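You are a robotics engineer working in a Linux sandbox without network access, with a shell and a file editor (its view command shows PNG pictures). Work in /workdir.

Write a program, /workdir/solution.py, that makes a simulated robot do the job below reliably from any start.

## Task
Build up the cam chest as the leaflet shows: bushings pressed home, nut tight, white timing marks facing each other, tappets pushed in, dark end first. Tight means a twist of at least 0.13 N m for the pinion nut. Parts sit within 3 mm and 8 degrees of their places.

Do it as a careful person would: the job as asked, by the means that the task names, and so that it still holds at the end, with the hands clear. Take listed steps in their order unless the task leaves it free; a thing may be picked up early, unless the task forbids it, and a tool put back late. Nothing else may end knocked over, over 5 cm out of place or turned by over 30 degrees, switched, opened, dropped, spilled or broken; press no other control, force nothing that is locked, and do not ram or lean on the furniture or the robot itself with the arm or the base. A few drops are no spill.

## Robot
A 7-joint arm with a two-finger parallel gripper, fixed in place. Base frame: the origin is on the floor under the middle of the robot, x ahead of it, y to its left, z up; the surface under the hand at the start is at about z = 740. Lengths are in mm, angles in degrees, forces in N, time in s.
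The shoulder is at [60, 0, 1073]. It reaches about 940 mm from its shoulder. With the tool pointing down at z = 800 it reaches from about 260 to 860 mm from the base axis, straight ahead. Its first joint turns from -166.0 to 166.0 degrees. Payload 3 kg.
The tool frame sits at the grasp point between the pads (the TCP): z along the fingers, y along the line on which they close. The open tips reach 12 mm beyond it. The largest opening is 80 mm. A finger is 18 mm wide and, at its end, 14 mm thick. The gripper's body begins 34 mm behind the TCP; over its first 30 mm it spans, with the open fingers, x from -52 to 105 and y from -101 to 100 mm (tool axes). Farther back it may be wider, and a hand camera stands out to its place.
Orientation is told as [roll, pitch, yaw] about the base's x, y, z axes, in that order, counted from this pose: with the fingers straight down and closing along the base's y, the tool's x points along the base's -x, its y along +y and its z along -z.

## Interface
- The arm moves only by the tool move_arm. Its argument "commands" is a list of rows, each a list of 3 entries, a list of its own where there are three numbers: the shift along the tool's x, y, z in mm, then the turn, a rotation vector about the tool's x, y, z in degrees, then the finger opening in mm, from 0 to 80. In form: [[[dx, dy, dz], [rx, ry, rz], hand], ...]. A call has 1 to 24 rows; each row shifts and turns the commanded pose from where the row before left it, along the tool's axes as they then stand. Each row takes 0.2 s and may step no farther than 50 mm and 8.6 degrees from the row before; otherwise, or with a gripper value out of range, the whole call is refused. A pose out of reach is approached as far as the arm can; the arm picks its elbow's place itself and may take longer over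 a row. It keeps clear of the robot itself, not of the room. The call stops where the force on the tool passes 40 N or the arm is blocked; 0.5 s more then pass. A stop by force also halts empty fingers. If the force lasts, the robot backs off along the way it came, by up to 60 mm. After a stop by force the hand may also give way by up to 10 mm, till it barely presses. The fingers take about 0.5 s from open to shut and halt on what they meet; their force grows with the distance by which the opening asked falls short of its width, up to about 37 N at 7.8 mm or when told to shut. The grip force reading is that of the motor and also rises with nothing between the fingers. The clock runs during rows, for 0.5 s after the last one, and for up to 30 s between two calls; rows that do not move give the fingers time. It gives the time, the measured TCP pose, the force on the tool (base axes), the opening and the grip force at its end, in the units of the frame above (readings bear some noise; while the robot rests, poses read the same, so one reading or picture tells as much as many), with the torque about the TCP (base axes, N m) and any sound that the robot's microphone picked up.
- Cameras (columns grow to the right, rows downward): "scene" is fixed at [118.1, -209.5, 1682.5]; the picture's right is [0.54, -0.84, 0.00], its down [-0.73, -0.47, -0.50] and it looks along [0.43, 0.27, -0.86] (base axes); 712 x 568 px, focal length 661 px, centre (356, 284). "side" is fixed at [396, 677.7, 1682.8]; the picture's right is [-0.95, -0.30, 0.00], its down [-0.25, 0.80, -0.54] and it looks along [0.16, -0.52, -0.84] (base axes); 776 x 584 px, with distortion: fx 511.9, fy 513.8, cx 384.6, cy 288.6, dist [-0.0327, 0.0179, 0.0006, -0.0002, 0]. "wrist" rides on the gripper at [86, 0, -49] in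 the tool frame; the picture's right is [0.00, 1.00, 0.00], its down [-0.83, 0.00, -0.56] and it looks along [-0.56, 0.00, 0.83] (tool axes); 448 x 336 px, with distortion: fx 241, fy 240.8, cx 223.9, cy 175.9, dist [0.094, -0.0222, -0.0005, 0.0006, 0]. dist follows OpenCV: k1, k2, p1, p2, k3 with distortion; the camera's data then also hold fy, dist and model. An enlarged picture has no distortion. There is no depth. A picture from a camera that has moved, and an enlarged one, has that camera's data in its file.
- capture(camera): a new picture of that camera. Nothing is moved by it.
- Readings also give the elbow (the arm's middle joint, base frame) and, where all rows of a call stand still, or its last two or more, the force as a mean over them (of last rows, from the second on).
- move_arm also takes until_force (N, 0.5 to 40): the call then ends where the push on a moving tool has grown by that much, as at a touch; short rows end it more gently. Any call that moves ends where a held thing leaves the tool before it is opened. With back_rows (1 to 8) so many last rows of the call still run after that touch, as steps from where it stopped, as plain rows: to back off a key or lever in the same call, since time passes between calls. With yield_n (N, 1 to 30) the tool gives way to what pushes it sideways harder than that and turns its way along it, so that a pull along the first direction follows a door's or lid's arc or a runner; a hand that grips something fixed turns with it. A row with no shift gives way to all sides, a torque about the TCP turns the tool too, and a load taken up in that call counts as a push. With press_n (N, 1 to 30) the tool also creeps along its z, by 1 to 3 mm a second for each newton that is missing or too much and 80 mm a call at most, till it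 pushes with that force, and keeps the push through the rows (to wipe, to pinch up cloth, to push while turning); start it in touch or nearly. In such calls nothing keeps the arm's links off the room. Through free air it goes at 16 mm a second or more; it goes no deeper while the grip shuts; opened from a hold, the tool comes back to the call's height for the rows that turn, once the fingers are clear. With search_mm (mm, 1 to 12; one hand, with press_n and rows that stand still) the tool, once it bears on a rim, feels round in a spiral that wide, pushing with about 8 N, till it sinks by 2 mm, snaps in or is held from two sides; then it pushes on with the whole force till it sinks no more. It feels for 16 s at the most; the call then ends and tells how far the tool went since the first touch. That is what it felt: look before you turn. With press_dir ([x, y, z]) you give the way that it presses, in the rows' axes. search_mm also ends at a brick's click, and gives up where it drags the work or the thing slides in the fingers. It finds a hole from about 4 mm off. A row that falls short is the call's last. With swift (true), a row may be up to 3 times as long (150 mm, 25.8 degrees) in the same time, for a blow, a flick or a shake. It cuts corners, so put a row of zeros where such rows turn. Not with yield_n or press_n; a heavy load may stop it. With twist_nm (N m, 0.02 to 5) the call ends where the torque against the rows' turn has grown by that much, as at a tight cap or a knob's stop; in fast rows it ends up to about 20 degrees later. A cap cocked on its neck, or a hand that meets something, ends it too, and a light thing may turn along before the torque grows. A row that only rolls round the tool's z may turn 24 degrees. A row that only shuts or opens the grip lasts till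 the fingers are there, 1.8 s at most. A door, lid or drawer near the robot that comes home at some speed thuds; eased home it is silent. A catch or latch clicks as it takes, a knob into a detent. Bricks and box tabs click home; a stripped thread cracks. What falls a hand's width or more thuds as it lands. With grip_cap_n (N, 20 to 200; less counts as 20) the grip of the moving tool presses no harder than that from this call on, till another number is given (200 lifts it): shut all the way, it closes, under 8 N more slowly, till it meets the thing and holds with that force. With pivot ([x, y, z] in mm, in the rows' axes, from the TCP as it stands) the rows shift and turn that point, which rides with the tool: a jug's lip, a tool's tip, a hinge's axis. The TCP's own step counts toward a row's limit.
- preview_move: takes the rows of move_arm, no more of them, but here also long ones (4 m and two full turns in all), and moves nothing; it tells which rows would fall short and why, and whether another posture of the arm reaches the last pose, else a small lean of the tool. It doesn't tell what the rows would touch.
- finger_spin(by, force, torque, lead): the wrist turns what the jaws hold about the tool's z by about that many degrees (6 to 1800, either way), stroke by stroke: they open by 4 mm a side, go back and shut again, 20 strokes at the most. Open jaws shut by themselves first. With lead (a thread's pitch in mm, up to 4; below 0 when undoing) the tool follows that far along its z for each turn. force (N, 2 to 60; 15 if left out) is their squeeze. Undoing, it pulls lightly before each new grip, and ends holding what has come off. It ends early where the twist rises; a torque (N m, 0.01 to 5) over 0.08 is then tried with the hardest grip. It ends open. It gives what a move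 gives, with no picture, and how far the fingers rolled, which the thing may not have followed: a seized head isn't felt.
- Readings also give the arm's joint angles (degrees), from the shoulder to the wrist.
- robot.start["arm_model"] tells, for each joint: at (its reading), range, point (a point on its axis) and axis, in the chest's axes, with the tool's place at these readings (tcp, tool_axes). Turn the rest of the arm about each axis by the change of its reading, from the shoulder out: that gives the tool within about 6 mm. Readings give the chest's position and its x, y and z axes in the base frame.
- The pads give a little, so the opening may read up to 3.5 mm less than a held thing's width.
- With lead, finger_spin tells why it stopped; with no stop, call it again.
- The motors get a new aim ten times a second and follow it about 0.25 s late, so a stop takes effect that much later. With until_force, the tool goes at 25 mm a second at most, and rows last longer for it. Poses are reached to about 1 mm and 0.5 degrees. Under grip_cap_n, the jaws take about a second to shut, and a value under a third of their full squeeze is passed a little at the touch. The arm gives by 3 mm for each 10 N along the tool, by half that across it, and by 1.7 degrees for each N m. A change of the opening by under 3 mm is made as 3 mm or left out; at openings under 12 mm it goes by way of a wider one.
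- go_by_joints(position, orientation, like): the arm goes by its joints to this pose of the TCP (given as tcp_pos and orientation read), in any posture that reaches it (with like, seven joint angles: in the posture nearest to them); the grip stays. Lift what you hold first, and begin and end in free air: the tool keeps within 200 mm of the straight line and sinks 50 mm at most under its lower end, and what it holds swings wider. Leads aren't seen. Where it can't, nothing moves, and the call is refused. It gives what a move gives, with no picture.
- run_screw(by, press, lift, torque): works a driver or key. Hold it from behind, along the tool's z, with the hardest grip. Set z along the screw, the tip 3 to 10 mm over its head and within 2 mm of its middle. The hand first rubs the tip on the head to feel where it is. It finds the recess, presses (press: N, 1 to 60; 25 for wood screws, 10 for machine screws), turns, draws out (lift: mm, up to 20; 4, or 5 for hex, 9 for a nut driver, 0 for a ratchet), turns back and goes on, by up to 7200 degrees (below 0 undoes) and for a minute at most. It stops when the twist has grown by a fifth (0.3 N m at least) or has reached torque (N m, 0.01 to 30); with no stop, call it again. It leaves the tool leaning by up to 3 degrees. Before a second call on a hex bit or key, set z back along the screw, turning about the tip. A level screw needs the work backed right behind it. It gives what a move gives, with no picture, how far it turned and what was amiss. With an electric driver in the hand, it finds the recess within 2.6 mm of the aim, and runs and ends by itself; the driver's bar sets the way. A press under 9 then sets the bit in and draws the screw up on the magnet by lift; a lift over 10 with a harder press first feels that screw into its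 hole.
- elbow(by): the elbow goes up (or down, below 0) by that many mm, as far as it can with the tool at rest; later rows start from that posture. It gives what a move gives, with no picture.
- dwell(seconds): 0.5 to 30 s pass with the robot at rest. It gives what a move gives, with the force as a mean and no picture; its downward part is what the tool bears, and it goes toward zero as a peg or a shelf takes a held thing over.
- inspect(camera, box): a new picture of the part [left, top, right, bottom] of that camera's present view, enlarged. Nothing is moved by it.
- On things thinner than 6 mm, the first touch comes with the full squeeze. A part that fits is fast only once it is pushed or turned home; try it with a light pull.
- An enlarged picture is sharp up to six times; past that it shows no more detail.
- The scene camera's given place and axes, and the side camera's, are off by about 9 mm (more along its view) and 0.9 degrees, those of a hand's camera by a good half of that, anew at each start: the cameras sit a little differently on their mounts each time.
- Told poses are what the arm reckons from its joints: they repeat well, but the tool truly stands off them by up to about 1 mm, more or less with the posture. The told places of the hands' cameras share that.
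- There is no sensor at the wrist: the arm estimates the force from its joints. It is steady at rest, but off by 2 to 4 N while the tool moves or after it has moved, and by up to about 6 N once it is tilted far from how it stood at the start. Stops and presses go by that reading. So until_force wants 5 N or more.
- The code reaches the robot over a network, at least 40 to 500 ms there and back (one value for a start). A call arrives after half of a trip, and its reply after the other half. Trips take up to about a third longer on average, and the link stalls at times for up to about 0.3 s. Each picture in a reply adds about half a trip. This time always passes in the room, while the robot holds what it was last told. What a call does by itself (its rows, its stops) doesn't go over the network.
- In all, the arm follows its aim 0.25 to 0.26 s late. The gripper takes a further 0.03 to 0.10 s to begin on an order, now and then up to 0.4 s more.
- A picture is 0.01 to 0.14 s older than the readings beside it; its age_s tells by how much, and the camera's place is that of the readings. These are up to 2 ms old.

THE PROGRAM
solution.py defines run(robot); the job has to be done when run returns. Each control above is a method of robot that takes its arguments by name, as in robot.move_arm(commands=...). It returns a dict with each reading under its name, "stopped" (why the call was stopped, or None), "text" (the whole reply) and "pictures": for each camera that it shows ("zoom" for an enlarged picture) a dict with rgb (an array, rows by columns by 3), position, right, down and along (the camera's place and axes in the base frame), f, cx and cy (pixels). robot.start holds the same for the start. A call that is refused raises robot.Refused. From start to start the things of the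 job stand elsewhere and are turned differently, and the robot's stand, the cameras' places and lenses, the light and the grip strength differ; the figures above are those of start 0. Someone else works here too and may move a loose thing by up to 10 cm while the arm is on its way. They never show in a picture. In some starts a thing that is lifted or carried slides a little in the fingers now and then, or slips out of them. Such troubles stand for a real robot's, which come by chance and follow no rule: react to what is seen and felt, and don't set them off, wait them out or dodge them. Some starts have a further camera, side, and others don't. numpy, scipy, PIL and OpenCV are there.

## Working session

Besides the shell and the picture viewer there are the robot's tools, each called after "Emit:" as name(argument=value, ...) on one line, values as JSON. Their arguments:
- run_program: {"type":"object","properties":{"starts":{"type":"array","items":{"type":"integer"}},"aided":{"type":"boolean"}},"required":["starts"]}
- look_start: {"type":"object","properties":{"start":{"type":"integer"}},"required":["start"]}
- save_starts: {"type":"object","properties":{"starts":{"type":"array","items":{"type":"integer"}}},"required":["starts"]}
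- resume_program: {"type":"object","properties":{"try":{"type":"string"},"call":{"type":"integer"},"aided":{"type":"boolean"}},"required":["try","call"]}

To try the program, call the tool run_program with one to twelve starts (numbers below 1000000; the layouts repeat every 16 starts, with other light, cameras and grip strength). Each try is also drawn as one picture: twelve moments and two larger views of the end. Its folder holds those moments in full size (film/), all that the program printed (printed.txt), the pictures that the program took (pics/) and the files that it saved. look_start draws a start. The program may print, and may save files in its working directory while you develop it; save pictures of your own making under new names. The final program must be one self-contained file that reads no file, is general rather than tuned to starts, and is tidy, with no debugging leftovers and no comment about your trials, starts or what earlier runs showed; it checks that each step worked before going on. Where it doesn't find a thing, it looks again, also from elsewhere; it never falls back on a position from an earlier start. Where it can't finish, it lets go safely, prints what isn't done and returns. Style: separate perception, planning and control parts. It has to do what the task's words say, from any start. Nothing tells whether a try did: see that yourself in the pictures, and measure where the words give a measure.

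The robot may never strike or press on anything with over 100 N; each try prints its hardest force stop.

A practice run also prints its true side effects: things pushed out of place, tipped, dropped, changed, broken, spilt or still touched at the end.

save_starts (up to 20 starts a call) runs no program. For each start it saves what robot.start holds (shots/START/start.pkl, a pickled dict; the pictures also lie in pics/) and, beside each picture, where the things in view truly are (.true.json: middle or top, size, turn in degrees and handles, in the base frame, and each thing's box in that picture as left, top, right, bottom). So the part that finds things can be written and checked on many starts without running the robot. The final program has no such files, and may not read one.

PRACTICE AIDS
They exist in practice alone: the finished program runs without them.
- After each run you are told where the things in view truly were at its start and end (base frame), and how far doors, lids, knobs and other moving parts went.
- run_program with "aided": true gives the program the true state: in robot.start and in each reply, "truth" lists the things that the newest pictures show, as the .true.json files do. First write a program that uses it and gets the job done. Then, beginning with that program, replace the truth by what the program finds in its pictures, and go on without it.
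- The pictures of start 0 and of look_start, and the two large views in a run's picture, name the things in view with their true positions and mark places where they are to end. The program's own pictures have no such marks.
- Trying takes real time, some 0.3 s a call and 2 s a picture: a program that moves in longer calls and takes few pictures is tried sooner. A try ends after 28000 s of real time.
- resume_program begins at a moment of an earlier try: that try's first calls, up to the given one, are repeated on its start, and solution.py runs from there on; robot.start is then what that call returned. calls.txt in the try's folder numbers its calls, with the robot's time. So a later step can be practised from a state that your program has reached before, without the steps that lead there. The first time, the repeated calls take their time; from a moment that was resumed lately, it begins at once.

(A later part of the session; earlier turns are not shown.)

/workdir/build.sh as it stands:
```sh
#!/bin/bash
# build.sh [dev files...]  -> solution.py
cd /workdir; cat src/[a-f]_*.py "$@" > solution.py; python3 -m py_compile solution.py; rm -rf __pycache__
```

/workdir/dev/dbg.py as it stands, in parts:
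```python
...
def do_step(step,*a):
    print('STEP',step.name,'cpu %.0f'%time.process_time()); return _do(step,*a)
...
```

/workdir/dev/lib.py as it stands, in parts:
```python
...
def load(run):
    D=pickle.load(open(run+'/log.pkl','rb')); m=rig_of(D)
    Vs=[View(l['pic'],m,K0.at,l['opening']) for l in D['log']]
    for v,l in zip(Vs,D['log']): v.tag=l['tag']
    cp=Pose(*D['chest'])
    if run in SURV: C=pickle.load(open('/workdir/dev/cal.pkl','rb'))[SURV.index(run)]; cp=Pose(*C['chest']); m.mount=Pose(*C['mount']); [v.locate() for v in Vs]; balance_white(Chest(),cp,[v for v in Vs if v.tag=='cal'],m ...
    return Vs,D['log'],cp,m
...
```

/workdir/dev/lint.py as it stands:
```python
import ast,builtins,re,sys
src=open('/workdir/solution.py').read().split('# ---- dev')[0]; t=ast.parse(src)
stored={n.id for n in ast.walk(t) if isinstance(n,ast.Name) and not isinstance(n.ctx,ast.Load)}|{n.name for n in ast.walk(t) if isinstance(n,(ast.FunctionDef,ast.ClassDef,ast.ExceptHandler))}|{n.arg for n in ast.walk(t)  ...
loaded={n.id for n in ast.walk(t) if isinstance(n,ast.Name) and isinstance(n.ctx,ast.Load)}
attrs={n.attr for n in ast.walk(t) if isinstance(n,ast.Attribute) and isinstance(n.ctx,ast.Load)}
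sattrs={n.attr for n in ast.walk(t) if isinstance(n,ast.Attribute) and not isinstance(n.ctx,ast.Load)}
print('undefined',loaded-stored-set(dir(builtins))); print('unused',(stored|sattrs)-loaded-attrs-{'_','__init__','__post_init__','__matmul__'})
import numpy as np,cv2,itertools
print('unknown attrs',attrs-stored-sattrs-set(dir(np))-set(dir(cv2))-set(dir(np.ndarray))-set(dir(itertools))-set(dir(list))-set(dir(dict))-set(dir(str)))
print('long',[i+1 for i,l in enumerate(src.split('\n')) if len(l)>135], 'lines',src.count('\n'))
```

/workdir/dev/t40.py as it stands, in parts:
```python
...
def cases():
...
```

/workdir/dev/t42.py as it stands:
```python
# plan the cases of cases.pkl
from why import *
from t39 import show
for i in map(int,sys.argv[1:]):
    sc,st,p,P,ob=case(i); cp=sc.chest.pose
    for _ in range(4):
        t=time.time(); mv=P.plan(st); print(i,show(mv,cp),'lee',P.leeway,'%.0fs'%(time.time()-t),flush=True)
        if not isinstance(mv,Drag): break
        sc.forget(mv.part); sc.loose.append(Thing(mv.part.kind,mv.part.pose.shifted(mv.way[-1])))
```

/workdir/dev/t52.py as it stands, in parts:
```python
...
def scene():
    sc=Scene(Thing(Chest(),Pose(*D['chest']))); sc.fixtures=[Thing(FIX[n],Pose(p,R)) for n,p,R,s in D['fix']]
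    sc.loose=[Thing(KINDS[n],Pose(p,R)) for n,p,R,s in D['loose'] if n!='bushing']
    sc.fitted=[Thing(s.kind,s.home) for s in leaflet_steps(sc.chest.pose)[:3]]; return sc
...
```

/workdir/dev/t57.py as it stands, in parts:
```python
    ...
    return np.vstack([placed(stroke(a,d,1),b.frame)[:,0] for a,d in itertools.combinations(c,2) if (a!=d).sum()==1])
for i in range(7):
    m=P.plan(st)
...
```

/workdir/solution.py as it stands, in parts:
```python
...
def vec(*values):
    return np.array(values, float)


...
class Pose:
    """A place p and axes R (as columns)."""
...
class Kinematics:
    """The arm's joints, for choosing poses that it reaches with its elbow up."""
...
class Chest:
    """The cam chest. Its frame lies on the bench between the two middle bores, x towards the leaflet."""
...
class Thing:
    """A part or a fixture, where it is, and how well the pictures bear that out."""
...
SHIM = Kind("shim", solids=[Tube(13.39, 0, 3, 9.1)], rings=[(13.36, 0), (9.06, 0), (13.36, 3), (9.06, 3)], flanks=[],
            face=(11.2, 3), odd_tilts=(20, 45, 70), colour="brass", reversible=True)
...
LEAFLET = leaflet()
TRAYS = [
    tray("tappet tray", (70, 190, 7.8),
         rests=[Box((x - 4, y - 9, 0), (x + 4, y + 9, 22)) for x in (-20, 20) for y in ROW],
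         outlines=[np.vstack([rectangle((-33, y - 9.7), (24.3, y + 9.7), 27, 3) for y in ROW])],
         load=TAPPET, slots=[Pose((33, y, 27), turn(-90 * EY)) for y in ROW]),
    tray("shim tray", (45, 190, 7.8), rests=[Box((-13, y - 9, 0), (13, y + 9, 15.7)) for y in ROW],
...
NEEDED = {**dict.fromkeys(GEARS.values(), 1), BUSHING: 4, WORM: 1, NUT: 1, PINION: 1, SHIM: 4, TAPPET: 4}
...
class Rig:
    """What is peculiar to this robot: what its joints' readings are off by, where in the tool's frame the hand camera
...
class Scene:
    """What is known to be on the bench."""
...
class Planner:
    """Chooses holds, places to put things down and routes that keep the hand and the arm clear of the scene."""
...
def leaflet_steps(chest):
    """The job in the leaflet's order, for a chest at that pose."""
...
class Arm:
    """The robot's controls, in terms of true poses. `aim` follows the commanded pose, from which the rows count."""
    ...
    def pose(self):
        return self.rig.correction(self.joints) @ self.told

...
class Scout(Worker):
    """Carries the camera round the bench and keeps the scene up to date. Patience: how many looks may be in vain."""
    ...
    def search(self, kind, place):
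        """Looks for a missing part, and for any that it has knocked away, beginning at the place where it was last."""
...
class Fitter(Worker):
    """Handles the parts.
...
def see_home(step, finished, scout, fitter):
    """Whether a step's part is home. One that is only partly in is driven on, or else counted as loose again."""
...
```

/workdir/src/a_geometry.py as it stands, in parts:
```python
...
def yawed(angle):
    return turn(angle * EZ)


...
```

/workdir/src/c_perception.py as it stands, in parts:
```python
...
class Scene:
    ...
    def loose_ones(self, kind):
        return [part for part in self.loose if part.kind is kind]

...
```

```bash
cd /workdir/dev && export OMP_NUM_THREADS=1 OPENBLAS_NUM_THREADS=1 && sed -i 's/for i in range(7)/for i in range(3)/' t57.py && (timeout 560 python3 t42.py 0 1 2 3 4 5 6 7 8 > /tmp/p1.txt 2>&1 & (timeout 150 python3 t57.py; timeout 400 python3 t42.py 9 10 11 12 13 14 15) > /tmp/p2.txt 2>&1; wait); cut -c1-220 /tmp/p1.txt /tmp/p2.txt
```

```text
0 NONE lee 3 297s
1 stage shim[   2. -183.    2.] tilt25 sk0 as0 bite0.5 lee 6 5s
2 DRAG bush[ 42. 105.  51.] tilt1 zloc[-0.01  0.02 -1.  ] by [ -4. -20.  -0.] lee 6 18s
2 stage bush[38. 85. 51.] tilt25 sk0 as0 bite4.0 lee 6 3s
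3 NONE lee 3 39s
4 stage shim[  63. -274.    8.] tilt16 sk0 as0 bite-0.3 lee 6 1s
5 DRAG pini[  36. -105.   45.] tilt12 zloc[ 0.16 -0.14 -0.98] by [16. 32. -0.] lee 6 26s
5 fit pini[ 52. -73.  45.] tilt0 sk0 as0 bite2.0 lee 6 0s
6 DRAG shim[  25. -164.    5.] tilt28 zloc[ 0.48  0.02 -0.88] by [ 36. -68.   0.] lee 6 36s
6 DRAG shim[  61. -232.    5.] tilt15 zloc[ 0.25  0.1  -0.96] by [  0. -16.   0.] lee 6 24s
6 DRAG shim[  61. -248.    5.] tilt10 zloc[ 0.16  0.08 -0.98] by [  0. -16.   0.] lee 6 25s
6 DRAG shim[  61. -264.    5.] tilt14 zloc[ 0.19  0.17 -0.97] by [  0. -16.   0.] lee 6 24s
[('leaflet', array([211.,  55.]), 4, 1.0), ('tappet tray', array([-155., -238.]), -10, 1.0), ('shim tray', array([ -28., -261.]), -9, 1.0), ('gear tray', array([-19., 242.]), 2, 1.0), ('bushing tray', array([ 15., 380.])
shim(-51,-157,11 t51 0.54) [ 0.01 -0.78  0.63]
tappet 90 tcp [-155.6 -214.3   31. ] z [ 0.  0. -1.] y [0.17 0.99 0.  ] bite 8.0 skew 0.0 0.0 lowest 19.0 gaps [ 4.9  4.9  5.8  8.6  9.8 12.1 17.3] [-171. -212.   11.]
shim 51.23025927354864 tcp [ -51.1 -165.5   20.7] z [ 0.01  0.66 -0.75] y [0.99 0.07 0.07] bite -0.4 skew 0 0 lowest 3.6 gaps [ 1.1  1.5  3.6  6.6  9.3  9.4 12.8] [ -28. -261.    4.]
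drag [ 0.27  0.01 -0.96] [-20. -12.   0.]
9 fit pini[-191.  349.    5.] tilt0 sk0 as0 bite3.3 lee 6 0s
10 NONE lee 3 130s
11 fit pini[-190. -329.    5.] tilt0 sk0 as0 bite3.3 lee 6 0s
```

```bash
cd /workdir/dev && cat t56.py | head -40; awk '{printf "%s:%s:%s  ", $1,$2,substr($4,1,2)} END{print ""}' <(sed -n 590,640p ../runs/029_start2013/calls.txt); cat ../runs/029_start2013/printed.txt | cut -c1-160; python3 - <<'E'
import pickle
for i in (0,3,10,6):
    print(i,pickle.load(open('/workdir/dev/cases.pkl','rb'))[i][:2])
E
```

```text
from t55 import *
sc,view=clean_run(2013); steps=leaflet_steps(sc.chest.pose); sc.fitted=[Thing(s.kind,s.home) for s in steps[:10]]; st=steps[10]; k=st.kind
spin=lambda a,b:round(heading(a.R.T@b.R[:,0]))
V=[view(676,23.5)]; seen=sc.lined_up(Thing(k,st.home),14,V); print('home view:',st.is_home(seen),sc.shows_timing(seen,V),'spin',spin(st.home,seen.pose))
Vs=[view(n) for n in (652,654,656)]; F=Finder(sc,Vs); p=F.candidates(k,60)[0]; w,c=whiteness(k,p.pose,Vs,[]); print('staged',dsc(sc,p),marks_seen(k,p.pose,Vs,[]),'mark dir',(p.pose.R@level(112.5)).round(2),'white',w.max().round(2),'hidden',(c==0).sum())
V2=[view(659,23.5),view(661,23.5)]; q=sc.refit(sc.at_rest(p),V2); print('refit',dsc(sc,q),'mark dir',(q.pose.R@level(112.5)).round(2),marks_seen(k,q.pose,V2,[]))
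rng=np.random.default_rng(0); T={}
for R,e,sc,part,Vs in events('027*'):
    k=part.kind; t=T.setdefault((e['ev'],k.name),dict(n=0,off=0,notiming=0,fooled=0))
    if e['ev']=='home':
        st=Step('',k,part.pose,0); seen=sc.lined_up(part,14,Vs)
        if seen is None: continue
        t['n']+=1; t['off']+=not st.is_home(seen); t['notiming']+=not sc.shows_timing(seen,Vs)
        for a in [*rng.uniform(15,345,3),157.5,-157.5,80,-80,77.5]:
            st=Step('',k,part.pose@Pose(R=yawed(a)),0); seen=sc.lined_up(Thing(k,st.home),3,Vs)
            if st.is_home(seen) and sc.shows_timing(seen,Vs): t['fooled']+=1; print('  fooled',R,k.name,round(a))
    elif len(Vs)==2:
        sc.loose=[p for p in sc.loose if norm(p.middle-part.middle)>5]; r=sc.refit(part,Vs)
        if r.support>.4:
            t['n']+=1; t['off']+=abs(spin(part.pose,r.pose))>10; t['notiming']+=not sc.shows_timing(r,Vs)
            if abs(spin(part.pose,r.pose))>10: print('  off',R,k.name,spin(part.pose,r.pose),e['views'])
for kk,t in sorted(T.items()): print(kk,t)
590:1146.9:mo  591:1147.2:in  592:1152.5:mo  593:1153.6:mo  594:1155.1:mo  595:1156.9:mo  596:1158.2:mo  597:1160.1:go  598:1160.3:in  599:1163.4:go  600:1163.6:in  601:1167.8:go  602:1168.0:in  603:1171.6:go  604:1172.9:mo  605:1173.2:in  606:1175.1:mo  607:1175.3:in  608:1178.3:mo  609:1179.4:mo  610:1181.0:mo  611:1182.5:mo  612:1182.7:in  613:1187.3:go  614:1188.5:mo  615:1188.7:in  616:1190.8:mo  617:1195.2:mo  618:1195.4:in  619:1196.9:mo  620:1198.5:mo  621:1199.8:mo  622:1200.1:in  623:1205.9:go  624:1207.0:mo  625:1207.2:in  626:1209.1:mo  627:1209.4:in  628:1210.7:mo  629:1212.2:mo  630:1215.4:mo  631:1216.5:mo  632:1217.6:mo  633:1218.8:mo  634:1219.9:mo  635:1221.4:mo  636:1223.1:mo  637:1223.3:in  638:1226.1:go  639:1227.8:mo  640:1228.0:in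  
red bushing: the arm was stopped: the held thing left the tool; the commanded pose is now the measured one
nut: the fingers shut to 0.0 mm on the nut
green cam gear: the arm was stopped: stopped in row 4: the held thing left the tool; the commanded pose is now the measured one
blue cam gear: the arm was stopped: stopped in row 4: the held thing left the tool; the commanded pose is now the measured one
The cam chest is built up.
0 ('015_start32', 'blue shim')
3 ('015_start38', 'worm')
10 ('016_start52', 'red shim')
6 ('015_start44', 'blue shim')
```

```bash
cd /workdir && cat > dev/x_res.py <<'E'

def run(robot):
    import pickle
    n=2018 if robot.start['clock']<1100 else 2013
    D=pickle.load(open('/workdir/dev/surveys/s026_%d.pkl'%n,'rb')); K={k.name:k for k in [*NEEDED,LEAFLET,*TRAYS]}
    sc=Scene(Thing(Chest(),Pose(*D['chest']))); sc.fixtures=[Thing(K[t[0]],Pose(t[1],t[2]),t[3]) for t in D['fix']]
    sc.loose=[Thing(t.kind.load,t.pose@s) for t in sc.fixtures[1:2 if n==2018 else 3] for s in t.kind.slots]
    steps=leaflet_steps(sc.chest.pose); k=14 if n==2018 else 10; sc.fitted=[Thing(s.kind,s.home) for s in steps[:k]]
    if 'wrist' not in robot.start['pictures']: robot.start['pictures']=robot.capture(camera='wrist')['pictures']
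    if 'arm_model' not in robot.start: robot.start['arm_model']=pickle.load(open('/workdir/shots/%d/start.pkl'%(n%16),'rb'))['arm_model']
    m=Rig(Kinematics(robot.start)); m.mount=Pose(*D['mount']); m.white=D['white']; m.offsets=D['offsets']; arm=Arm(robot,m); arm.asked_opening=80. if n==2018 else 23.5; _S['scene']=sc
    P=Planner(Kinematics(robot.start),sc); scout,fitter=Scout(arm,P),Fitter(arm,P)
    if n==2018: scout.search(SHIM,sc.chest.pose@vec(-51,-157,12))
    else: print('SEE_HOME',see_home(steps[k],True,scout,fitter))
    for s in steps[k:]: do_step(s,scout,fitter)
    print('built up')
E
./build.sh dev/x_res.py dev/dbg.py; ps aux | grep python | grep -v grep | wc -l
```

```text
1
```

Emit:
resume_program(try="029_start2018", call=517)

```text
start 2018: the program ran to its end; ended at 1389 s after 185 calls; force stops 0; side effects: none; picture: runs/030_start2018/film.png
truly, at the start (base frame, mm): red cam gear middle [472.0, 93.0, 776.0], turned -72.0 degrees; yellow cam gear middle [330.0, 279.0, 776.0], turned 107.0 degrees; green cam gear middle [474.0, 248.0, 776.0], turned -1.0 degrees; blue cam gear middle [435.0, -9.0, 776.0], turned 88.0 degrees; oil pump worm middle [715.0, -22.0, 755.0], turned -13.0 degrees; pinion gear middle [843.0, -153.0, 745.0], turned 149.0 degrees; tappet middle [437.0, -100.0, 768.0], turned -100.0 degrees; brass shim middle [564.0, -123.0, 757.0], turned -99.0 degrees; tappet middle [429.0, -145.0, 768.0], turned -100.0 degrees; brass shim middle [556.0, -169.0, 757.0], turned -99.0 degrees; tappet middle [421.0, -190.0, 768.0], turned -100.0 degrees; brass shim middle [548.0, -214.0, 757.0], turned -99.0 degrees; tappet middle [413.0, -236.0, 768.0], turned -100.0 degrees; brass shim middle [541.0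, -259.0, 757.0], turned -99.0 degrees; bronze bushing middle [730.0, 221.0, 750.0], turned 123.0 degrees; bronze bushing middle [612.0, 549.0, 750.0], turned -80.0 degrees
truly, at the end (base frame, mm): red cam gear middle [602.0, 149.0, 807.0], turned -89.0 degrees; yellow cam gear middle [580.0, 98.0, 807.0], turned -89.0 degrees; green cam gear middle [580.0, 42.0, 807.0], turned -91.0 degrees; blue cam gear middle [602.0, -9.0, 807.0], turned -91.0 degrees; oil pump worm middle [622.0, 91.0, 795.0], turned 136.0 degrees; pinion gear middle [622.0, 90.0, 816.0], turned -90.0 degrees; tappet middle [561.0, 166.0, 797.0], turned -113.0 degrees; brass shim middle [602.0, 149.0, 823.0], turned -120.0 degrees; tappet middle [561.0, -26.0, 797.0], turned -68.0 degrees; brass shim middle [601.0, -9.0, 823.0], turned 107.0 degrees; tappet middle [540.0, 114.0, 797.0], turned -112.0 degrees; brass shim middle [580.0, 97.0, 823.0], turned -49.0 degrees; tappet middle [540.0, 25.0, 797.0], turned -67.0 degrees; brass shim middle [580.0, 42.0, 823.0], turned 0.0 degrees; bronze bushing middle [580.0, 98.0, 778.0], turned -37.0 degrees; bronze bushing middle [580.0, 42.0, 778.0], turned -171.0 degrees
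```

```bash
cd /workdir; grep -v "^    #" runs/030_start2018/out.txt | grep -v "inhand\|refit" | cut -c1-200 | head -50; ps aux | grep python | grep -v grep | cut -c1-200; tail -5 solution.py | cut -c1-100
```

```text
  stock [0] 3 r0 3s shim(-50,-157,11 t51 0.54) | doubt
STEP blue shim cpu 4
  plan tapp(-151,-215,27 t90 1.00) 14s lee6 ('tappet', 'picktilt 0', 'lean 90', 'bite 8.0', ('stage', array([-137.,  410.,   10.]), 90))
  stock [7] 3 r0 1s tapp(-170,407,9 t89 0.51) | doubt
  plan shim(-50,-157,11 t51 0.54) 4s lee6 ('shim', 'picktilt 41', 'lean -10', 'bite -0.4 h1 skew0 as0', ('stage', array([-189.,  209.,   11.]), 51.120672732370814))
  stock [14] 3 r0 0s shim(-187,205,1 t0 0.63) | doubt
  plan shim(-187,205,1 t0 0.63) 1s lee6 ('shim', 'picktilt 0', 'lean 0', 'bite 0.5', 'final')
  HOME True shim [22] [ 0.   -0.    0.47] [ 0.  0. -0.] 0.91
STEP red tappet cpu 27
  plan tapp(-143,-169,27 t90 1.00) 0s lee6 ('tappet', 'picktilt 0', 'lean 90', 'bite 9.7', 'final')
  HOME True tappet [28] [-0.01  0.05  0.79] [-0.2 -0.  -0. ] 0.47
STEP yellow tappet cpu 29
  plan tapp(-158,-260,27 t90 1.00) 0s lee6 ('tappet', 'picktilt 0', 'lean 90', 'bite 9.7', 'final')
  HOME True tappet [34] [-0.01 -0.02  0.7 ] [ 0. -0.  0.] 0.46
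STEP green tappet cpu 30
  plan tapp(-166,-305,27 t90 1.00) 0s lee6 ('tappet', 'picktilt 0', 'lean 90', 'bite 9.7', 'final')
  HOME True tappet [40] [-0.01  0.01  0.21] [-0. -0.  0.] 0.44
STEP blue tappet cpu 32
  plan tapp(-170,407,9 t89 0.51) 0s lee6 ('tappet', 'picktilt 0', 'lean 90', 'bite 8.0', 'final')
  HOME True tappet [46] [-0.01  0.01  0.36] [-0. -0. -0.] 0.59
built up
FINISHED
real 397 cpu 33 clock 1388
    real=sys.stdout; sys.stdout=open('out.txt','w',buffering=1); _S['keys']=set(robot.start)|{'truth
    try: _run(robot); print('FINISHED')
    except Exception: traceback.print_exc(file=sys.stdout)
    a=_S['arm']; print('real %.0f cpu %.0f clock %.0f'%(time.time()-t,time.process_time(),a.reading[
    pickle.dump(dict(log=_LOG,ev=_EV,mount=(a.rig.mount.p,a.rig.mount.R),white=a.rig.white,offsets=a
```

Emit:
resume_program(try="029_start2013", call=622)

```text
start 2013: the program ran to its end; ended at 2909 s after 778 calls; force stops 0; side effects: none; picture: runs/031_start2013/film.png
truly, at the start (base frame, mm): red cam gear middle [440.0, 86.0, 776.0], turned -97.0 degrees; yellow cam gear middle [772.0, 245.0, 776.0], turned -155.0 degrees; green cam gear middle [419.0, 417.0, 776.0], turned 147.0 degrees; blue cam gear middle [480.0, -66.0, 763.0], turned 138.0 degrees; oil pump worm middle [390.0, -325.0, 755.0], turned -4.0 degrees; pinion gear middle [712.0, -123.0, 745.0], turned -86.0 degrees; tappet middle [543.0, -240.0, 768.0], turned -90.0 degrees; brass shim middle [616.0, -236.0, 757.0], turned -90.0 degrees; tappet middle [543.0, -286.0, 768.0], turned -90.0 degrees; brass shim middle [616.0, -282.0, 757.0], turned -90.0 degrees; tappet middle [543.0, -332.0, 768.0], turned -90.0 degrees; brass shim middle [616.0, -328.0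, 757.0], turned -90.0 degrees; tappet middle [543.0, -378.0, 768.0], turned -90.0 degrees; brass shim middle [616.0, -374.0, 757.0], turned -90.0 degrees; bronze bushing middle [416.0, 171.0, 750.0], turned 165.0 degrees; bronze bushing middle [599.0, 445.0, 750.0], turned -4.0 degrees
truly, at the end (base frame, mm): red cam gear middle [601.0, 49.0, 807.0], turned -90.0 degrees; yellow cam gear middle [580.0, -2.0, 807.0], turned -90.0 degrees; green cam gear middle [386.0, 409.0, 763.0], turned 76.0 degrees; blue cam gear middle [601.0, -110.0, 807.0], turned -90.0 degrees; oil pump worm middle [621.0, -9.0, 795.0], turned 137.0 degrees; pinion gear middle [621.0, -10.0, 816.0], turned -90.0 degrees; tappet middle [543.0, -240.0, 768.0], turned -90.0 degrees; brass shim middle [602.0, 49.0, 823.0], turned -66.0 degrees; tappet middle [543.0, -286.0, 768.0], turned -90.0 degrees; brass shim middle [580.0, -2.0, 823.0], turned -50.0 degrees; tappet middle [543.0, -332.0, 768.0], turned -90.0 degrees; brass shim middle [581.0, -58.0, 790.0], turned 0.0 degrees; tappet middle [543.0, -378.0, 768.0], turned -90.0 degrees; brass shim middle [581.0, -58.0, 793.0], turned 0.0 degrees; bronze bushing middle [580.0, -58.0, 778.0], turned -80.0 degrees; bronze bushing middle [580.0, -2.0, 778.0], turned 47.0 degrees
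```

```bash
cd /workdir; grep -v "^    #" runs/031_start2013/out.txt | cut -c1-210 | head -70
```

```text
  HOME False blue cam gear [0] [-0.01  0.01 -0.72] [ -0.2   0.  123.3] 0.08
  HOME False blue cam gear [1, 2, 3] [ 0.04 -0.15 16.01] [ 0.4  0.1 17.5] 0.07
SEE_HOME False
STEP blue cam gear cpu 2
  plan None 0s lee3 None
  stock [4] 3 r0 3s | doubt
  stock [4] 3 r80 12s | doubt
  stock [7] 12 r0 2s blue(-130,-30,24 t58 0.60) | doubt
  plan blue(-130,-30,24 t58 0.60) 0s lee6 ('blue cam gear', 'picktilt 58', 'lean 0', 'bite 9.5', 'final')
  refit blue cam gear [19] d [-0.3   0.39 -0.09] [ 0.2 -0.7  0.3] sup 0.64
  refit blue cam gear [20] d [-0.41  0.62 -0.41] [ 0.3 -0.9 -0. ] sup 0.65
  refit blue cam gear [19, 20] d [-0.29  0.51 -0.4 ] [ 0.1 -1.   0.1] sup 0.62
  inhand blue cam gear 21 at [-1.6 -0.   3.4] d [-1.1 -0.   0.7] [-0.6  0.   0.3] sup 0.66 | free [-1.1 -0.   0.7] [-0.6  0.   0.3] 0.66 14
  inhand blue cam gear 22 at [-1.6 -0.   3.4] d [ 0. -0.  0.] [ 0.1 -0.  -0.3] sup 0.71 | free [-0.2 -0.   0.2] [ 0.1  0.1 -0.3] 0.71 14
  inhand blue cam gear 23 at [-1.6 -0.   3.4] d [ 0. -0. -0.] [ 0.   0.  -0.1] sup 0.68 | free [-0.1 -0.   0.1] [ 0.   0.3 -0.1] 0.67 14
  HOME True blue cam gear [24] [-0.01 -0.09 -0.06] [ 0.3  0.1 -0.1] 0.66
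STEP red shim cpu 21
  plan shim(35,-205,17 t0 1.00) 1s lee6 ('shim', 'picktilt 0', 'lean 0', 'bite 0.5', 'final')
  refit shim [25] d [ 0.13 -0.03 -0.05] [-0. -0.  0.] sup 0.89
  refit shim [26] d [0.39 0.09 0.02] [-0. -0. -0.] sup 0.79
  refit shim [25, 26] d [ 0.14 -0.11  0.25] [-0. -0.  0.] sup 0.82
  inhand shim 27 at [ 0.8 -0.  11.5] d [-0.  -0.   0.2] [-0.   0.5  0. ] sup 0.69 | free [-0.2 -0.   0.4] [ 0.   0.3 -0. ] 0.69 14
  inhand shim 28 at [ 0.8 -0.  11.5] d [-0. -0. -0.] [ 0.   0.1 -0. ] sup 0.81 | free [-0.1 -0.   0.1] [ 0.   0.1 -0. ] 0.81 14
  inhand shim 29 at [ 0.8 -0.  11.6] d [-0.   0.   0.1] [ 0.   0.4 -0. ] sup 0.70 | free [-0.   0.   0.1] [ 0.   0.2 -0. ] 0.69 14
  HOME True shim [30] [0.07 0.   0.21] [-0.  0. -0.] 0.87
STEP yellow shim cpu 23
  plan shim(35,-251,17 t0 1.00) 1s lee6 ('shim', 'picktilt 0', 'lean 0', 'bite 0.5', 'final')
  refit shim [31] d [ 0.17  0.03 -0.05] [-0. -0. -0.] sup 0.79
  refit shim [32] d [-0.08  0.03 -0.05] [-0. -0. -0.] sup 0.71
  refit shim [31, 32] d [ 0.1   0.01 -0.03] [-0. -0. -0.] sup 0.75
  inhand shim 33 at [ 0.2 -0.  11.7] d [-0.  -0.   0.1] [ 0.   0.1 -0. ] sup 0.78 | free [-0.3 -0.   0.3] [ 0.  -0.1  0. ] 0.77 14
  inhand shim 34 at [ 0.2 -0.  11.7] d [-0. -0. -0.] [ 0.   0.2 -0. ] sup 0.76 | free [-0.1 -0.   0. ] [ 0.   0.2 -0. ] 0.76 14
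  inhand shim 35 at [ 0.2 -0.  11.7] d [ 0. -0.  0.] [-0.   0.2  0. ] sup 0.72 | free [ 0.2 -0.  -0.1] [-0.   0.3  0. ] 0.72 14
  HOME True shim [36] [ 0.12  0.09 -0.4 ] [-0.  0.  0.] 0.85
STEP green shim cpu 25
  plan shim(35,-297,17 t0 1.00) 1s lee6 ('shim', 'picktilt 0', 'lean 0', 'bite 4.0', 'final')
  refit shim [37] d [ 0.25 -0.06  0.01] [-0. -0. -0.] sup 0.76
  refit shim [38] d [ 0.32 -0.12 -0.01] [-0. -0. -0.] sup 0.75
  refit shim [37, 38] d [ 0.25 -0.08  0.05] [-0. -0. -0.] sup 0.77
  inhand shim 39 at [-0.  -0.   8.3] d [-0.  -0.  -0.1] [-0.   0.6  0. ] sup 0.71 | free [-0.6 -0.   0.3] [-0.   0.2  0. ] 0.73 14
  inhand shim 40 at [-0.  -0.   8.3] d [-0. -0.  0.] [-0.  -0.1  0. ] sup 0.79 | free [-0.3 -0.   0.3] [ 0.  -0.3 -0. ] 0.79 14
  inhand shim 41 at [-0.  -0.   8.3] d [-0. -0.  0.] [-0.   0.3  0. ] sup 0.84 | free [-0.2 -0.   0.1] [-0.   0.2  0. ] 0.84 14
  HOME False shim [42] [-0.01 -0.   10.79] [-0. -0. -0.] 0.04
  HOME False shim [43, 44, 45] [ 0.06 -0.01  2.39] [-0.   0.1 -0. ] 0.07
  stock [46] 3 r0 1s | doubt
  stock [46] 3 r80 8s | doubt shim(36,58,72 t71 0.28) shim(-14,8,109 t49 0.25) shim(-10,-4,90 t70 0.23) shim(-11,8,111 t17 0.20)
  stock [49] 3 r0 1s | doubt shim(16,85,100 t64 0.26)
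  stock [52] 3 r0 1s | doubt shim(-22,24,125 t50 0.23)
  stock [55] 12 r0 7s | doubt shim(35,-287,14 t58 0.35) shim(150,-542,12 t81 0.25) shim(151,-545,10 t54 0.24) shim(32,-284,22 t69 0.24)
  stock [67] 3 r0 4s | doubt shim(36,-212,11 t65 0.21)
  stock [70] 3 r0 3s | doubt shim(129,-484,30 t78 0.24)
  stock [73] 3 r80 8s | doubt shim(19,86,104 t70 0.23) shim(-10,14,102 t23 0.21)
  stock [76] 3 r0 2s | doubt shim(14,63,116 t63 0.22)
  stock [79] 3 r80 8s | doubt shim(-20,-72,101 t57 0.30) shim(-15,-63,89 t65 0.27) shim(11,-34,109 t46 0.23) shim(-14,-12,90 t46 0.21)
  stock [82] 3 r0 1s | doubt shim(35,-199,10 t49 0.36)
  stock [85] 3 r0 1s | doubt
  stock [88] 3 r80 8s | doubt shim(42,17,100 t48 0.23) shim(11,32,93 t67 0.22) shim(42,17,101 t47 0.22)
  stock [91] 3 r0 1s | doubt
  stock [94] 3 r0 0s | doubt
  stock [97] 56 r0 21s | doubt shim(-181,445,12 t50 0.24) shim(-214,432,33 t61 0.22) shim(-214,432,34 t62 0.22) shim(-64,138,22 t45 0.21)
  stock [153] 3 r0 3s | doubt
  stock [156] 3 r0 3s | doubt shim(-201,431,15 t67 0.22)
  stock [55] 12 r160 41s | doubt shim(-12,7,106 t67 0.33) shim(-12,7,106 t67 0.32) shim(16,-58,106 t14 0.26) shim(16,-58,106 t76 0.23)
  stock [159] 3 r60 8s | doubt shim(-10,-257,16 t54 0.23) shim(-11,-257,16 t55 0.21) shim(-12,-211,16 t53 0.21)
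  stock [162] 3 r0 3s | doubt
  stock [165] 3 r0 3s | doubt
  stock [168] 3 r60 7s | doubt
  stock [171] 3 r60 8s | doubt
  stock [174] 3 r60 7s | doubt
  plan shim(35,-343,17 t0 1.00) 1s lee6 ('shim', 'picktilt 0', 'lean 0', 'bite 4.0', 'final')
```

View /workdir/runs/031_start2013/film.png

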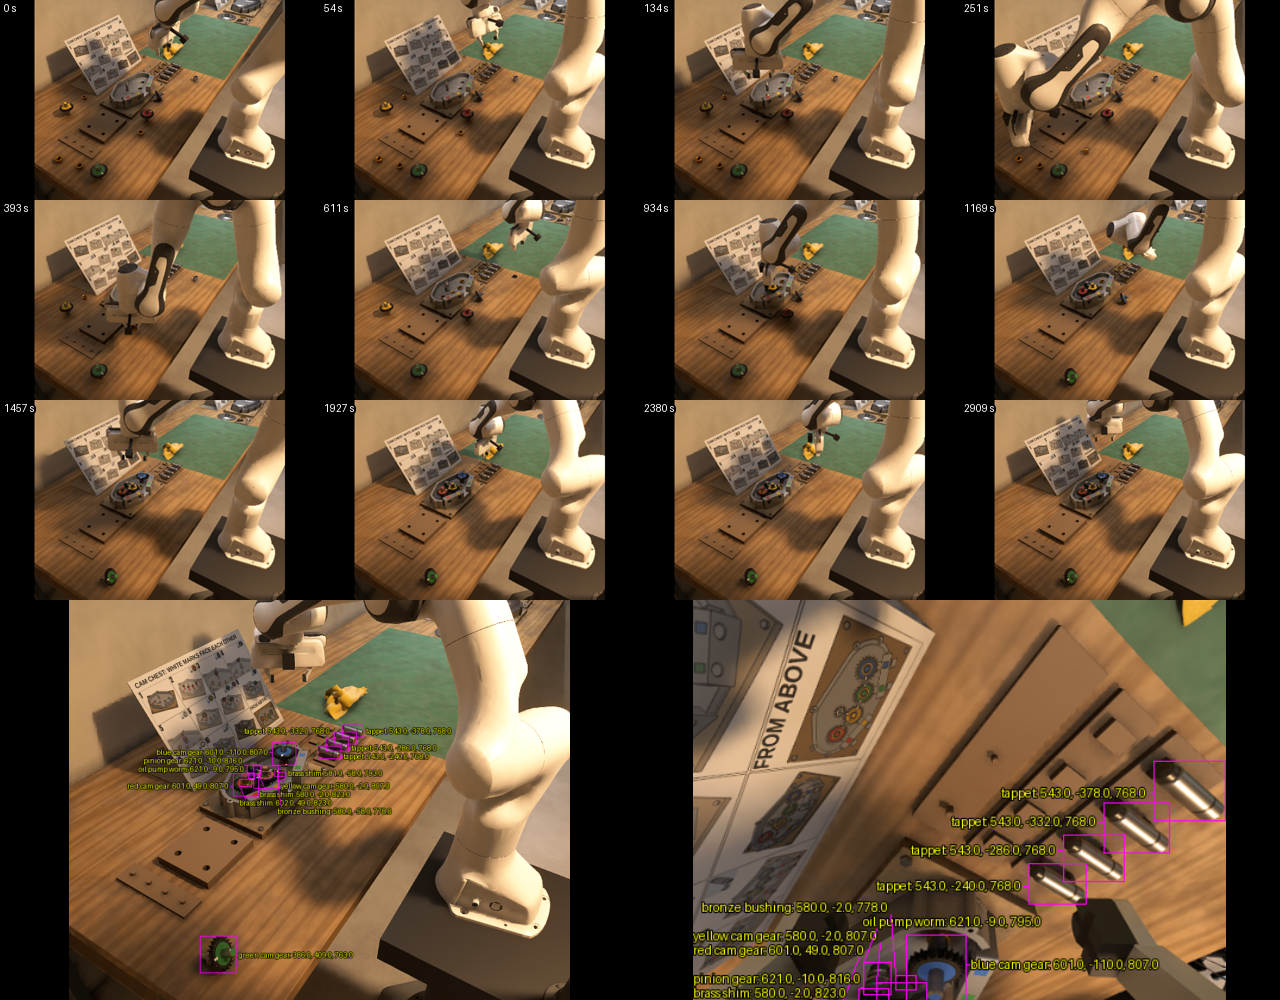

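```bash
cd /workdir && cat > dev/x_spin.py <<'E'

_real_step=do_step
def do_step(step,scout,fitter):
    off={'blue':163.6,'red':-49.1,'green':16.4}.get(step.kind.colour)
    if off:
        _real_step(replace(step,home=step.home@Pose(R=yawed(off))),scout,fitter); scout.scene.fitted.pop()
        print('WRONG',step.name,'taken as home?',see_home(step,True,scout,fitter),'loose',len(scout.scene.loose_ones(step.kind)))
    _real_step(step,scout,fitter)
E
./build.sh dev/x_spin.py dev/dbg.py
```

```text
(no output)
```

Emit:
run_program(starts=[2022,131,132])

```text
start 2022: the program ran to its end; ended at 1012 s after 635 calls; force stops 0; side effects: none; picture: runs/032_start2022/film.png
truly, at the start (base frame, mm): red cam gear middle [517.0, -409.0, 772.0], turned -73.0 degrees; yellow cam gear middle [465.0, -209.0, 763.0], turned 73.0 degrees; green cam gear middle [261.0, -298.0, 776.0], turned 148.0 degrees; blue cam gear middle [223.0, -431.0, 776.0], turned 88.0 degrees; oil pump worm middle [283.0, -842.0, 755.0], turned -133.0 degrees; pinion gear middle [77.0, -419.0, 745.0], turned -140.0 degrees; tappet middle [176.0, -581.0, 768.0], turned -135.0 degrees; brass shim middle [233.0, -638.0, 757.0], turned -135.0 degrees; tappet middle [144.0, -613.0, 768.0], turned -135.0 degrees; brass shim middle [201.0, -670.0, 757.0], turned -135.0 degrees; tappet middle [111.0, -646.0, 768.0], turned -135.0 degrees; brass shim middle [168.0, -703.0, 757.0], turned -135.0 degrees; tappet middle [78.0, -678.0, 768.0], turned -135.0 degrees; brass shim middle [136.0, -735.0, 757.0], turned -135.0 degrees; bronze bushing middle [615.0, -86.0, 750.0], turned -38.0 degrees; bronze bushing middle [667.0, -365.0, 750.0], turned -22.0 degrees
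truly, at the end (base frame, mm): red cam gear middle [425.0, -426.0, 807.0], turned -134.0 degrees; yellow cam gear middle [373.0, -447.0, 807.0], turned -135.0 degrees; green cam gear middle [334.0, -486.0, 807.0], turned -135.0 degrees; blue cam gear middle [313.0, -538.0, 807.0], turned -135.0 degrees; oil pump worm middle [397.0, -481.0, 795.0], turned -36.0 degrees; pinion gear middle [397.0, -482.0, 816.0], turned -135.0 degrees; tappet middle [408.0, -385.0, 797.0], turned -158.0 degrees; brass shim middle [424.0, -426.0, 823.0], turned -144.0 degrees; tappet middle [356.0, -407.0, 797.0], turned -157.0 degrees; brass shim middle [373.0, -448.0, 823.0], turned -95.0 degrees; tappet middle [293.0, -470.0, 797.0], turned -112.0 degrees; brass shim middle [334.0, -487.0, 823.0], turned -46.0 degrees; tappet middle [272.0, -521.0, 797.0], turned -113.0 degrees; brass shim middle [313.0, -538.0, 823.0], turned -25.0 degrees; bronze bushing middle [373.0, -447.0, 778.0], turned 27.0 degrees; bronze bushing middle [334.0, -486.0, 778.0], turned -108.0 degrees

start 131: the program ran to its end; ended at 1028 s after 631 calls; force stops 0; side effects: none; picture: runs/032_start131/film.png
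truly, at the start (base frame, mm): red cam gear middle [675.0, 283.0, 776.0], turned -174.0 degrees; yellow cam gear middle [470.0, 99.0, 763.0], turned 154.0 degrees; green cam gear middle [795.0, 396.0, 776.0], turned 105.0 degrees; blue cam gear middle [352.0, 101.0, 776.0], turned 63.0 degrees; oil pump worm middle [429.0, -188.0, 755.0], turned -96.0 degrees; pinion gear middle [746.0, -269.0, 745.0], turned 15.0 degrees; tappet middle [536.0, -216.0, 768.0], turned -94.0 degrees; brass shim middle [616.0, -186.0, 757.0], turned -90.0 degrees; tappet middle [532.0, -262.0, 768.0], turned -94.0 degrees; brass shim middle [616.0, -232.0, 757.0], turned -90.0 degrees; tappet middle [529.0, -308.0, 768.0], turned -94.0 degrees; brass shim middle [616.0, -278.0, 757.0], turned -90.0 degrees; tappet middle [526.0, -354.0, 768.0], turned -94.0 degrees; brass shim middle [616.0, -324.0, 757.0], turned -90.0 degrees; bronze bushing middle [720.0, 202.0, 750.0], turned 83.0 degrees; bronze bushing middle [406.0, 387.0, 750.0], turned 158.0 degrees
truly, at the end (base frame, mm): red cam gear middle [602.0, 99.0, 807.0], turned -90.0 degrees; yellow cam gear middle [580.0, 48.0, 807.0], turned -89.0 degrees; green cam gear middle [580.0, -8.0, 807.0], turned -92.0 degrees; blue cam gear middle [602.0, -59.0, 807.0], turned -90.0 degrees; oil pump worm middle [621.0, 41.0, 795.0], turned 54.0 degrees; pinion gear middle [622.0, 40.0, 816.0], turned -90.0 degrees; tappet middle [561.0, 116.0, 797.0], turned -112.0 degrees; brass shim middle [602.0, 99.0, 823.0], turned -100.0 degrees; tappet middle [540.0, 64.0, 797.0], turned -113.0 degrees; brass shim middle [580.0, 48.0, 823.0], turned 130.0 degrees; tappet middle [540.0, -25.0, 797.0], turned -67.0 degrees; brass shim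 middle [580.0, -7.0, 823.0], turned -2.0 degrees; tappet middle [561.0, -76.0, 797.0], turned -68.0 degrees; brass shim middle [602.0, -59.0, 823.0], turned 20.0 degrees; bronze bushing middle [580.0, 48.0, 778.0], turned -77.0 degrees; bronze bushing middle [601.0, 99.0, 778.0], turned -82.0 degrees

start 132: the program ran to its end; ended at 1036 s after 642 calls; force stops 0; side effects: none; picture: runs/032_start132/film.png
truly, at the start (base frame, mm): red cam gear middle [750.0, -370.0, 776.0], turned 60.0 degrees; yellow cam gear middle [458.0, -145.0, 776.0], turned 137.0 degrees; green cam gear middle [821.0, -248.0, 776.0], turned 127.0 degrees; blue cam gear middle [417.0, -238.0, 776.0], turned -110.0 degrees; oil pump worm middle [225.0, -363.0, 755.0], turned 107.0 degrees; pinion gear middle [95.0, -506.0, 745.0], turned 32.0 degrees; tappet middle [197.0, -556.0, 768.0], turned -132.0 degrees; brass shim middle [269.0, -602.0, 757.0], turned -135.0 degrees; tappet middle [166.0, -590.0, 768.0], turned -132.0 degrees; brass shim middle [236.0, -635.0, 757.0], turned -135.0 degrees; tappet middle [135.0, -624.0, 768.0], turned -132.0 degrees; brass shim middle [204.0, -668.0, 757.0], turned -135.0 degrees; tappet middle [104.0, -658.0, 768.0], turned -132.0 degrees; brass shim middle [171.0, -700.0, 757.0], turned -135.0 degrees; bronze bushing middle [507.0, -79.0, 750.0], turned 24.0 degrees; bronze bushing middle [652.0, -70.0, 750.0], turned 10.0 degrees
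truly, at the end (base frame, mm): red cam gear middle [460.0, -391.0, 807.0], turned -134.0 degrees; yellow cam gear middle [409.0, -412.0, 807.0], turned -135.0 degrees; green cam gear middle [369.0, -451.0, 807.0], turned -135.0 degrees; blue cam gear middle [348.0, -502.0, 807.0], turned -135.0 degrees; oil pump worm middle [432.0, -446.0, 795.0], turned -121.0 degrees; pinion gear middle [433.0, -446.0, 816.0], turned -135.0 degrees; tappet middle [443.0, -350.0, 797.0], turned -157.0 degrees; brass shim middle [460.0, -390.0, 823.0], turned -144.0 degrees; tappet middle [392.0, -371.0, 797.0], turned -158.0 degrees; brass shim middle [409.0, -411.0, 823.0], turned 85.0 degrees; tappet middle [329.0, -434.0, 797.0], turned -112.0 degrees; brass shim middle [370.0, -451.0, 823.0], turned -46.0 degrees; tappet middle [308.0, -486.0, 797.0], turned -113.0 degrees; brass shim middle [348.0, -502.0, 823.0], turned -25.0 degrees; bronze bushing middle [460.0, -390.0, 778.0], turned 87.0 degrees; bronze bushing middle [409.0, -412.0, 778.0], turned 66.0 degrees
```

```bash
cd /workdir && ./build.sh && md5sum solution.py && for n in 2022 131 132; do echo == $n; grep -h "WRONG\|REFUSED\|HOME.*cam\|built up\|Stopped\|^[a-z ]*: " runs/032_start$n/out.txt | cut -c1-150; done; awk 'length>120' solution.py; python3 dev/lint.py
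```

```text
a9f424343c21e787f8cfb1f384ee43cd  solution.py
== 2022
  HOME True yellow cam gear [129] [-0.04 -0.01  0.18] [ 0.1 -0.1 -0.4] 0.67
  HOME True red cam gear [135] [-0.    0.06 -0.01] [-0.2 -0.1  1.5] 0.71
  HOME False red cam gear [136] [0.05 0.04 0.07] [ -0.3   0.  -47.6] 0.71
  HOME False red cam gear [137, 138, 139] [0.03 0.03 0.05] [ -0.    0.1 -47.5] 0.65
WRONG red cam gear taken as home? False loose 1
  HOME True red cam gear [145] [-0.01  0.03 -0.09] [-0.2 -0.  -0.1] 0.72
  HOME True green cam gear [151] [-0.09  0.03  0.5 ] [-0.1 -0.2 -0.1] 0.61
  HOME False green cam gear [152] [-0.1   0.01  0.47] [-0.1 -0.3 16.3] 0.60
  HOME False green cam gear [153, 154, 155] [-0.08  0.    0.23] [ 0.1 -0.1 16.3] 0.65
WRONG green cam gear taken as home? False loose 1
  HOME True green cam gear [161] [-0.09  0.04  0.03] [-0.1 -0.3  0.1] 0.60
  HOME True blue cam gear [167] [ 0.02 -0.05  0.08] [ 0.2  0.  -0.3] 0.64
  HOME False blue cam gear [168] [-0.    0.04 -0.06] [  0.    0.2 163.4] 0.64
  HOME False blue cam gear [169, 170, 171] [-0.11  0.1  -0.04] [ -0.3   0.2 163.3] 0.69
WRONG blue cam gear taken as home? False loose 1
  HOME True blue cam gear [177] [-0.03  0.05 -0.11] [-0.1 -0.   0.4] 0.70
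The cam chest is built up.
== 131
  HOME True yellow cam gear [129] [-0.05 -0.04 -0.27] [ 0.2 -0.2  0.3] 0.69
  HOME True red cam gear [135] [ 0.05  0.01 -0.17] [-0.1  0.1 -0.2] 0.70
  HOME False red cam gear [136] [ 0.03 -0.   -0.25] [ -0.1   0.1 -49.3] 0.70
  HOME False red cam gear [137, 138, 139] [ 0.01 -0.08  0.21] [  0.1   0.2 -49.3] 0.68
WRONG red cam gear taken as home? False loose 1
  HOME True red cam gear [145] [-0.06 -0.    0.22] [-0.  -0.3 -0.8] 0.64
  HOME True green cam gear [151] [-0.03 -0.05 -0.75] [ 0.2 -0.1 -0.2] 0.67
  HOME False green cam gear [152] [-0.04 -0.07 -0.63] [ 0.2 -0.1 16.3] 0.68
  HOME False green cam gear [153, 154, 155] [-0.05 -0.1   0.09] [ 0.1 -0.1 16.3] 0.70
WRONG green cam gear taken as home? False loose 1
  HOME True green cam gear [161] [ 0.04 -0.03  0.06] [ 0.1  0.2 -0. ] 0.65
  HOME True blue cam gear [167] [ 0.07  0.04 -0.31] [-0.   0.1  0.2] 0.71
  HOME False blue cam gear [168] [-0.09 -0.   -0.4 ] [ -0.2   0.  163.8] 0.70
  HOME False blue cam gear [169, 170, 171] [-0.07 -0.06 -0.1 ] [ -0.2  -0.2 163.8] 0.73
WRONG blue cam gear taken as home? False loose 1
  HOME True blue cam gear [177] [ 0.03  0.04 -0.03] [-0.1  0.1 -0.1] 0.72
The cam chest is built up.
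== 132
  HOME True yellow cam gear [132] [-0.01 -0.03  0.3 ] [ 0.1 -0.1  0.3] 0.64
  HOME True red cam gear [138] [ 0.02 -0.02 -0.  ] [ 0.   0.  -0.2] 0.66
  HOME False red cam gear [139] [-0.01 -0.02 -0.14] [  0.1  -0.  -49.3] 0.68
  HOME False red cam gear [140, 141, 142] [-0.06 -0.01  0.1 ] [  0.1  -0.  -49.3] 0.71
WRONG red cam gear taken as home? False loose 1
  HOME True red cam gear [148] [-0.01  0.03  0.21] [-0.2 -0.1 -0.5] 0.72
  HOME True green cam gear [154] [ 0.05  0.06 -0.49] [-0.2  0.2  0. ] 0.67
  HOME False green cam gear [155] [ 0.03  0.07 -0.58] [-0.3  0.1 16.4] 0.66
  HOME False green cam gear [156, 157, 158] [-0.11  0.08  0.05] [-0.2 -0.1 16.4] 0.68
WRONG green cam gear taken as home? False loose 1
  HOME True green cam gear [164] [ 0.01 -0.08 -0.18] [0.3 0.1 0.5] 0.63
  HOME True blue cam gear [170] [-0.08 -0.07  0.04] [ 0.3 -0.3  0. ] 0.70
  HOME False blue cam gear [171] [ 0.09  0.04 -0.03] [  0.4   0.4 163.6] 0.70
  HOME False blue cam gear [172, 173, 174] [ 0.05  0.13 -0.36] [  0.2   0.3 163.7] 0.66
WRONG blue cam gear taken as home? False loose 1
  HOME True blue cam gear [180] [ 0.04  0.05 -0.23] [-0.1  0.2 -0. ] 0.67
The cam chest is built up.
undefined set()
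unused {None, 'run'}
unknown attrs {'from_euler', 'eigvals', 'normal', 'from_iterable', 'as_matrix', 'gaussian_filter1d', 'as_euler', 'Refused', 'default_rng', 'uniform', 'from_matrix', 'inspect', 'maximum_filter', 'as_rotvec'}
long [] lines 2384
```

```bash
cd /workdir && cp -r src dev/bak/src_ctx12b; md5sum solution.py; grep -c "dev wrapper" solution.py
```

```text
a9f424343c21e787f8cfb1f384ee43cd  solution.py
0
```

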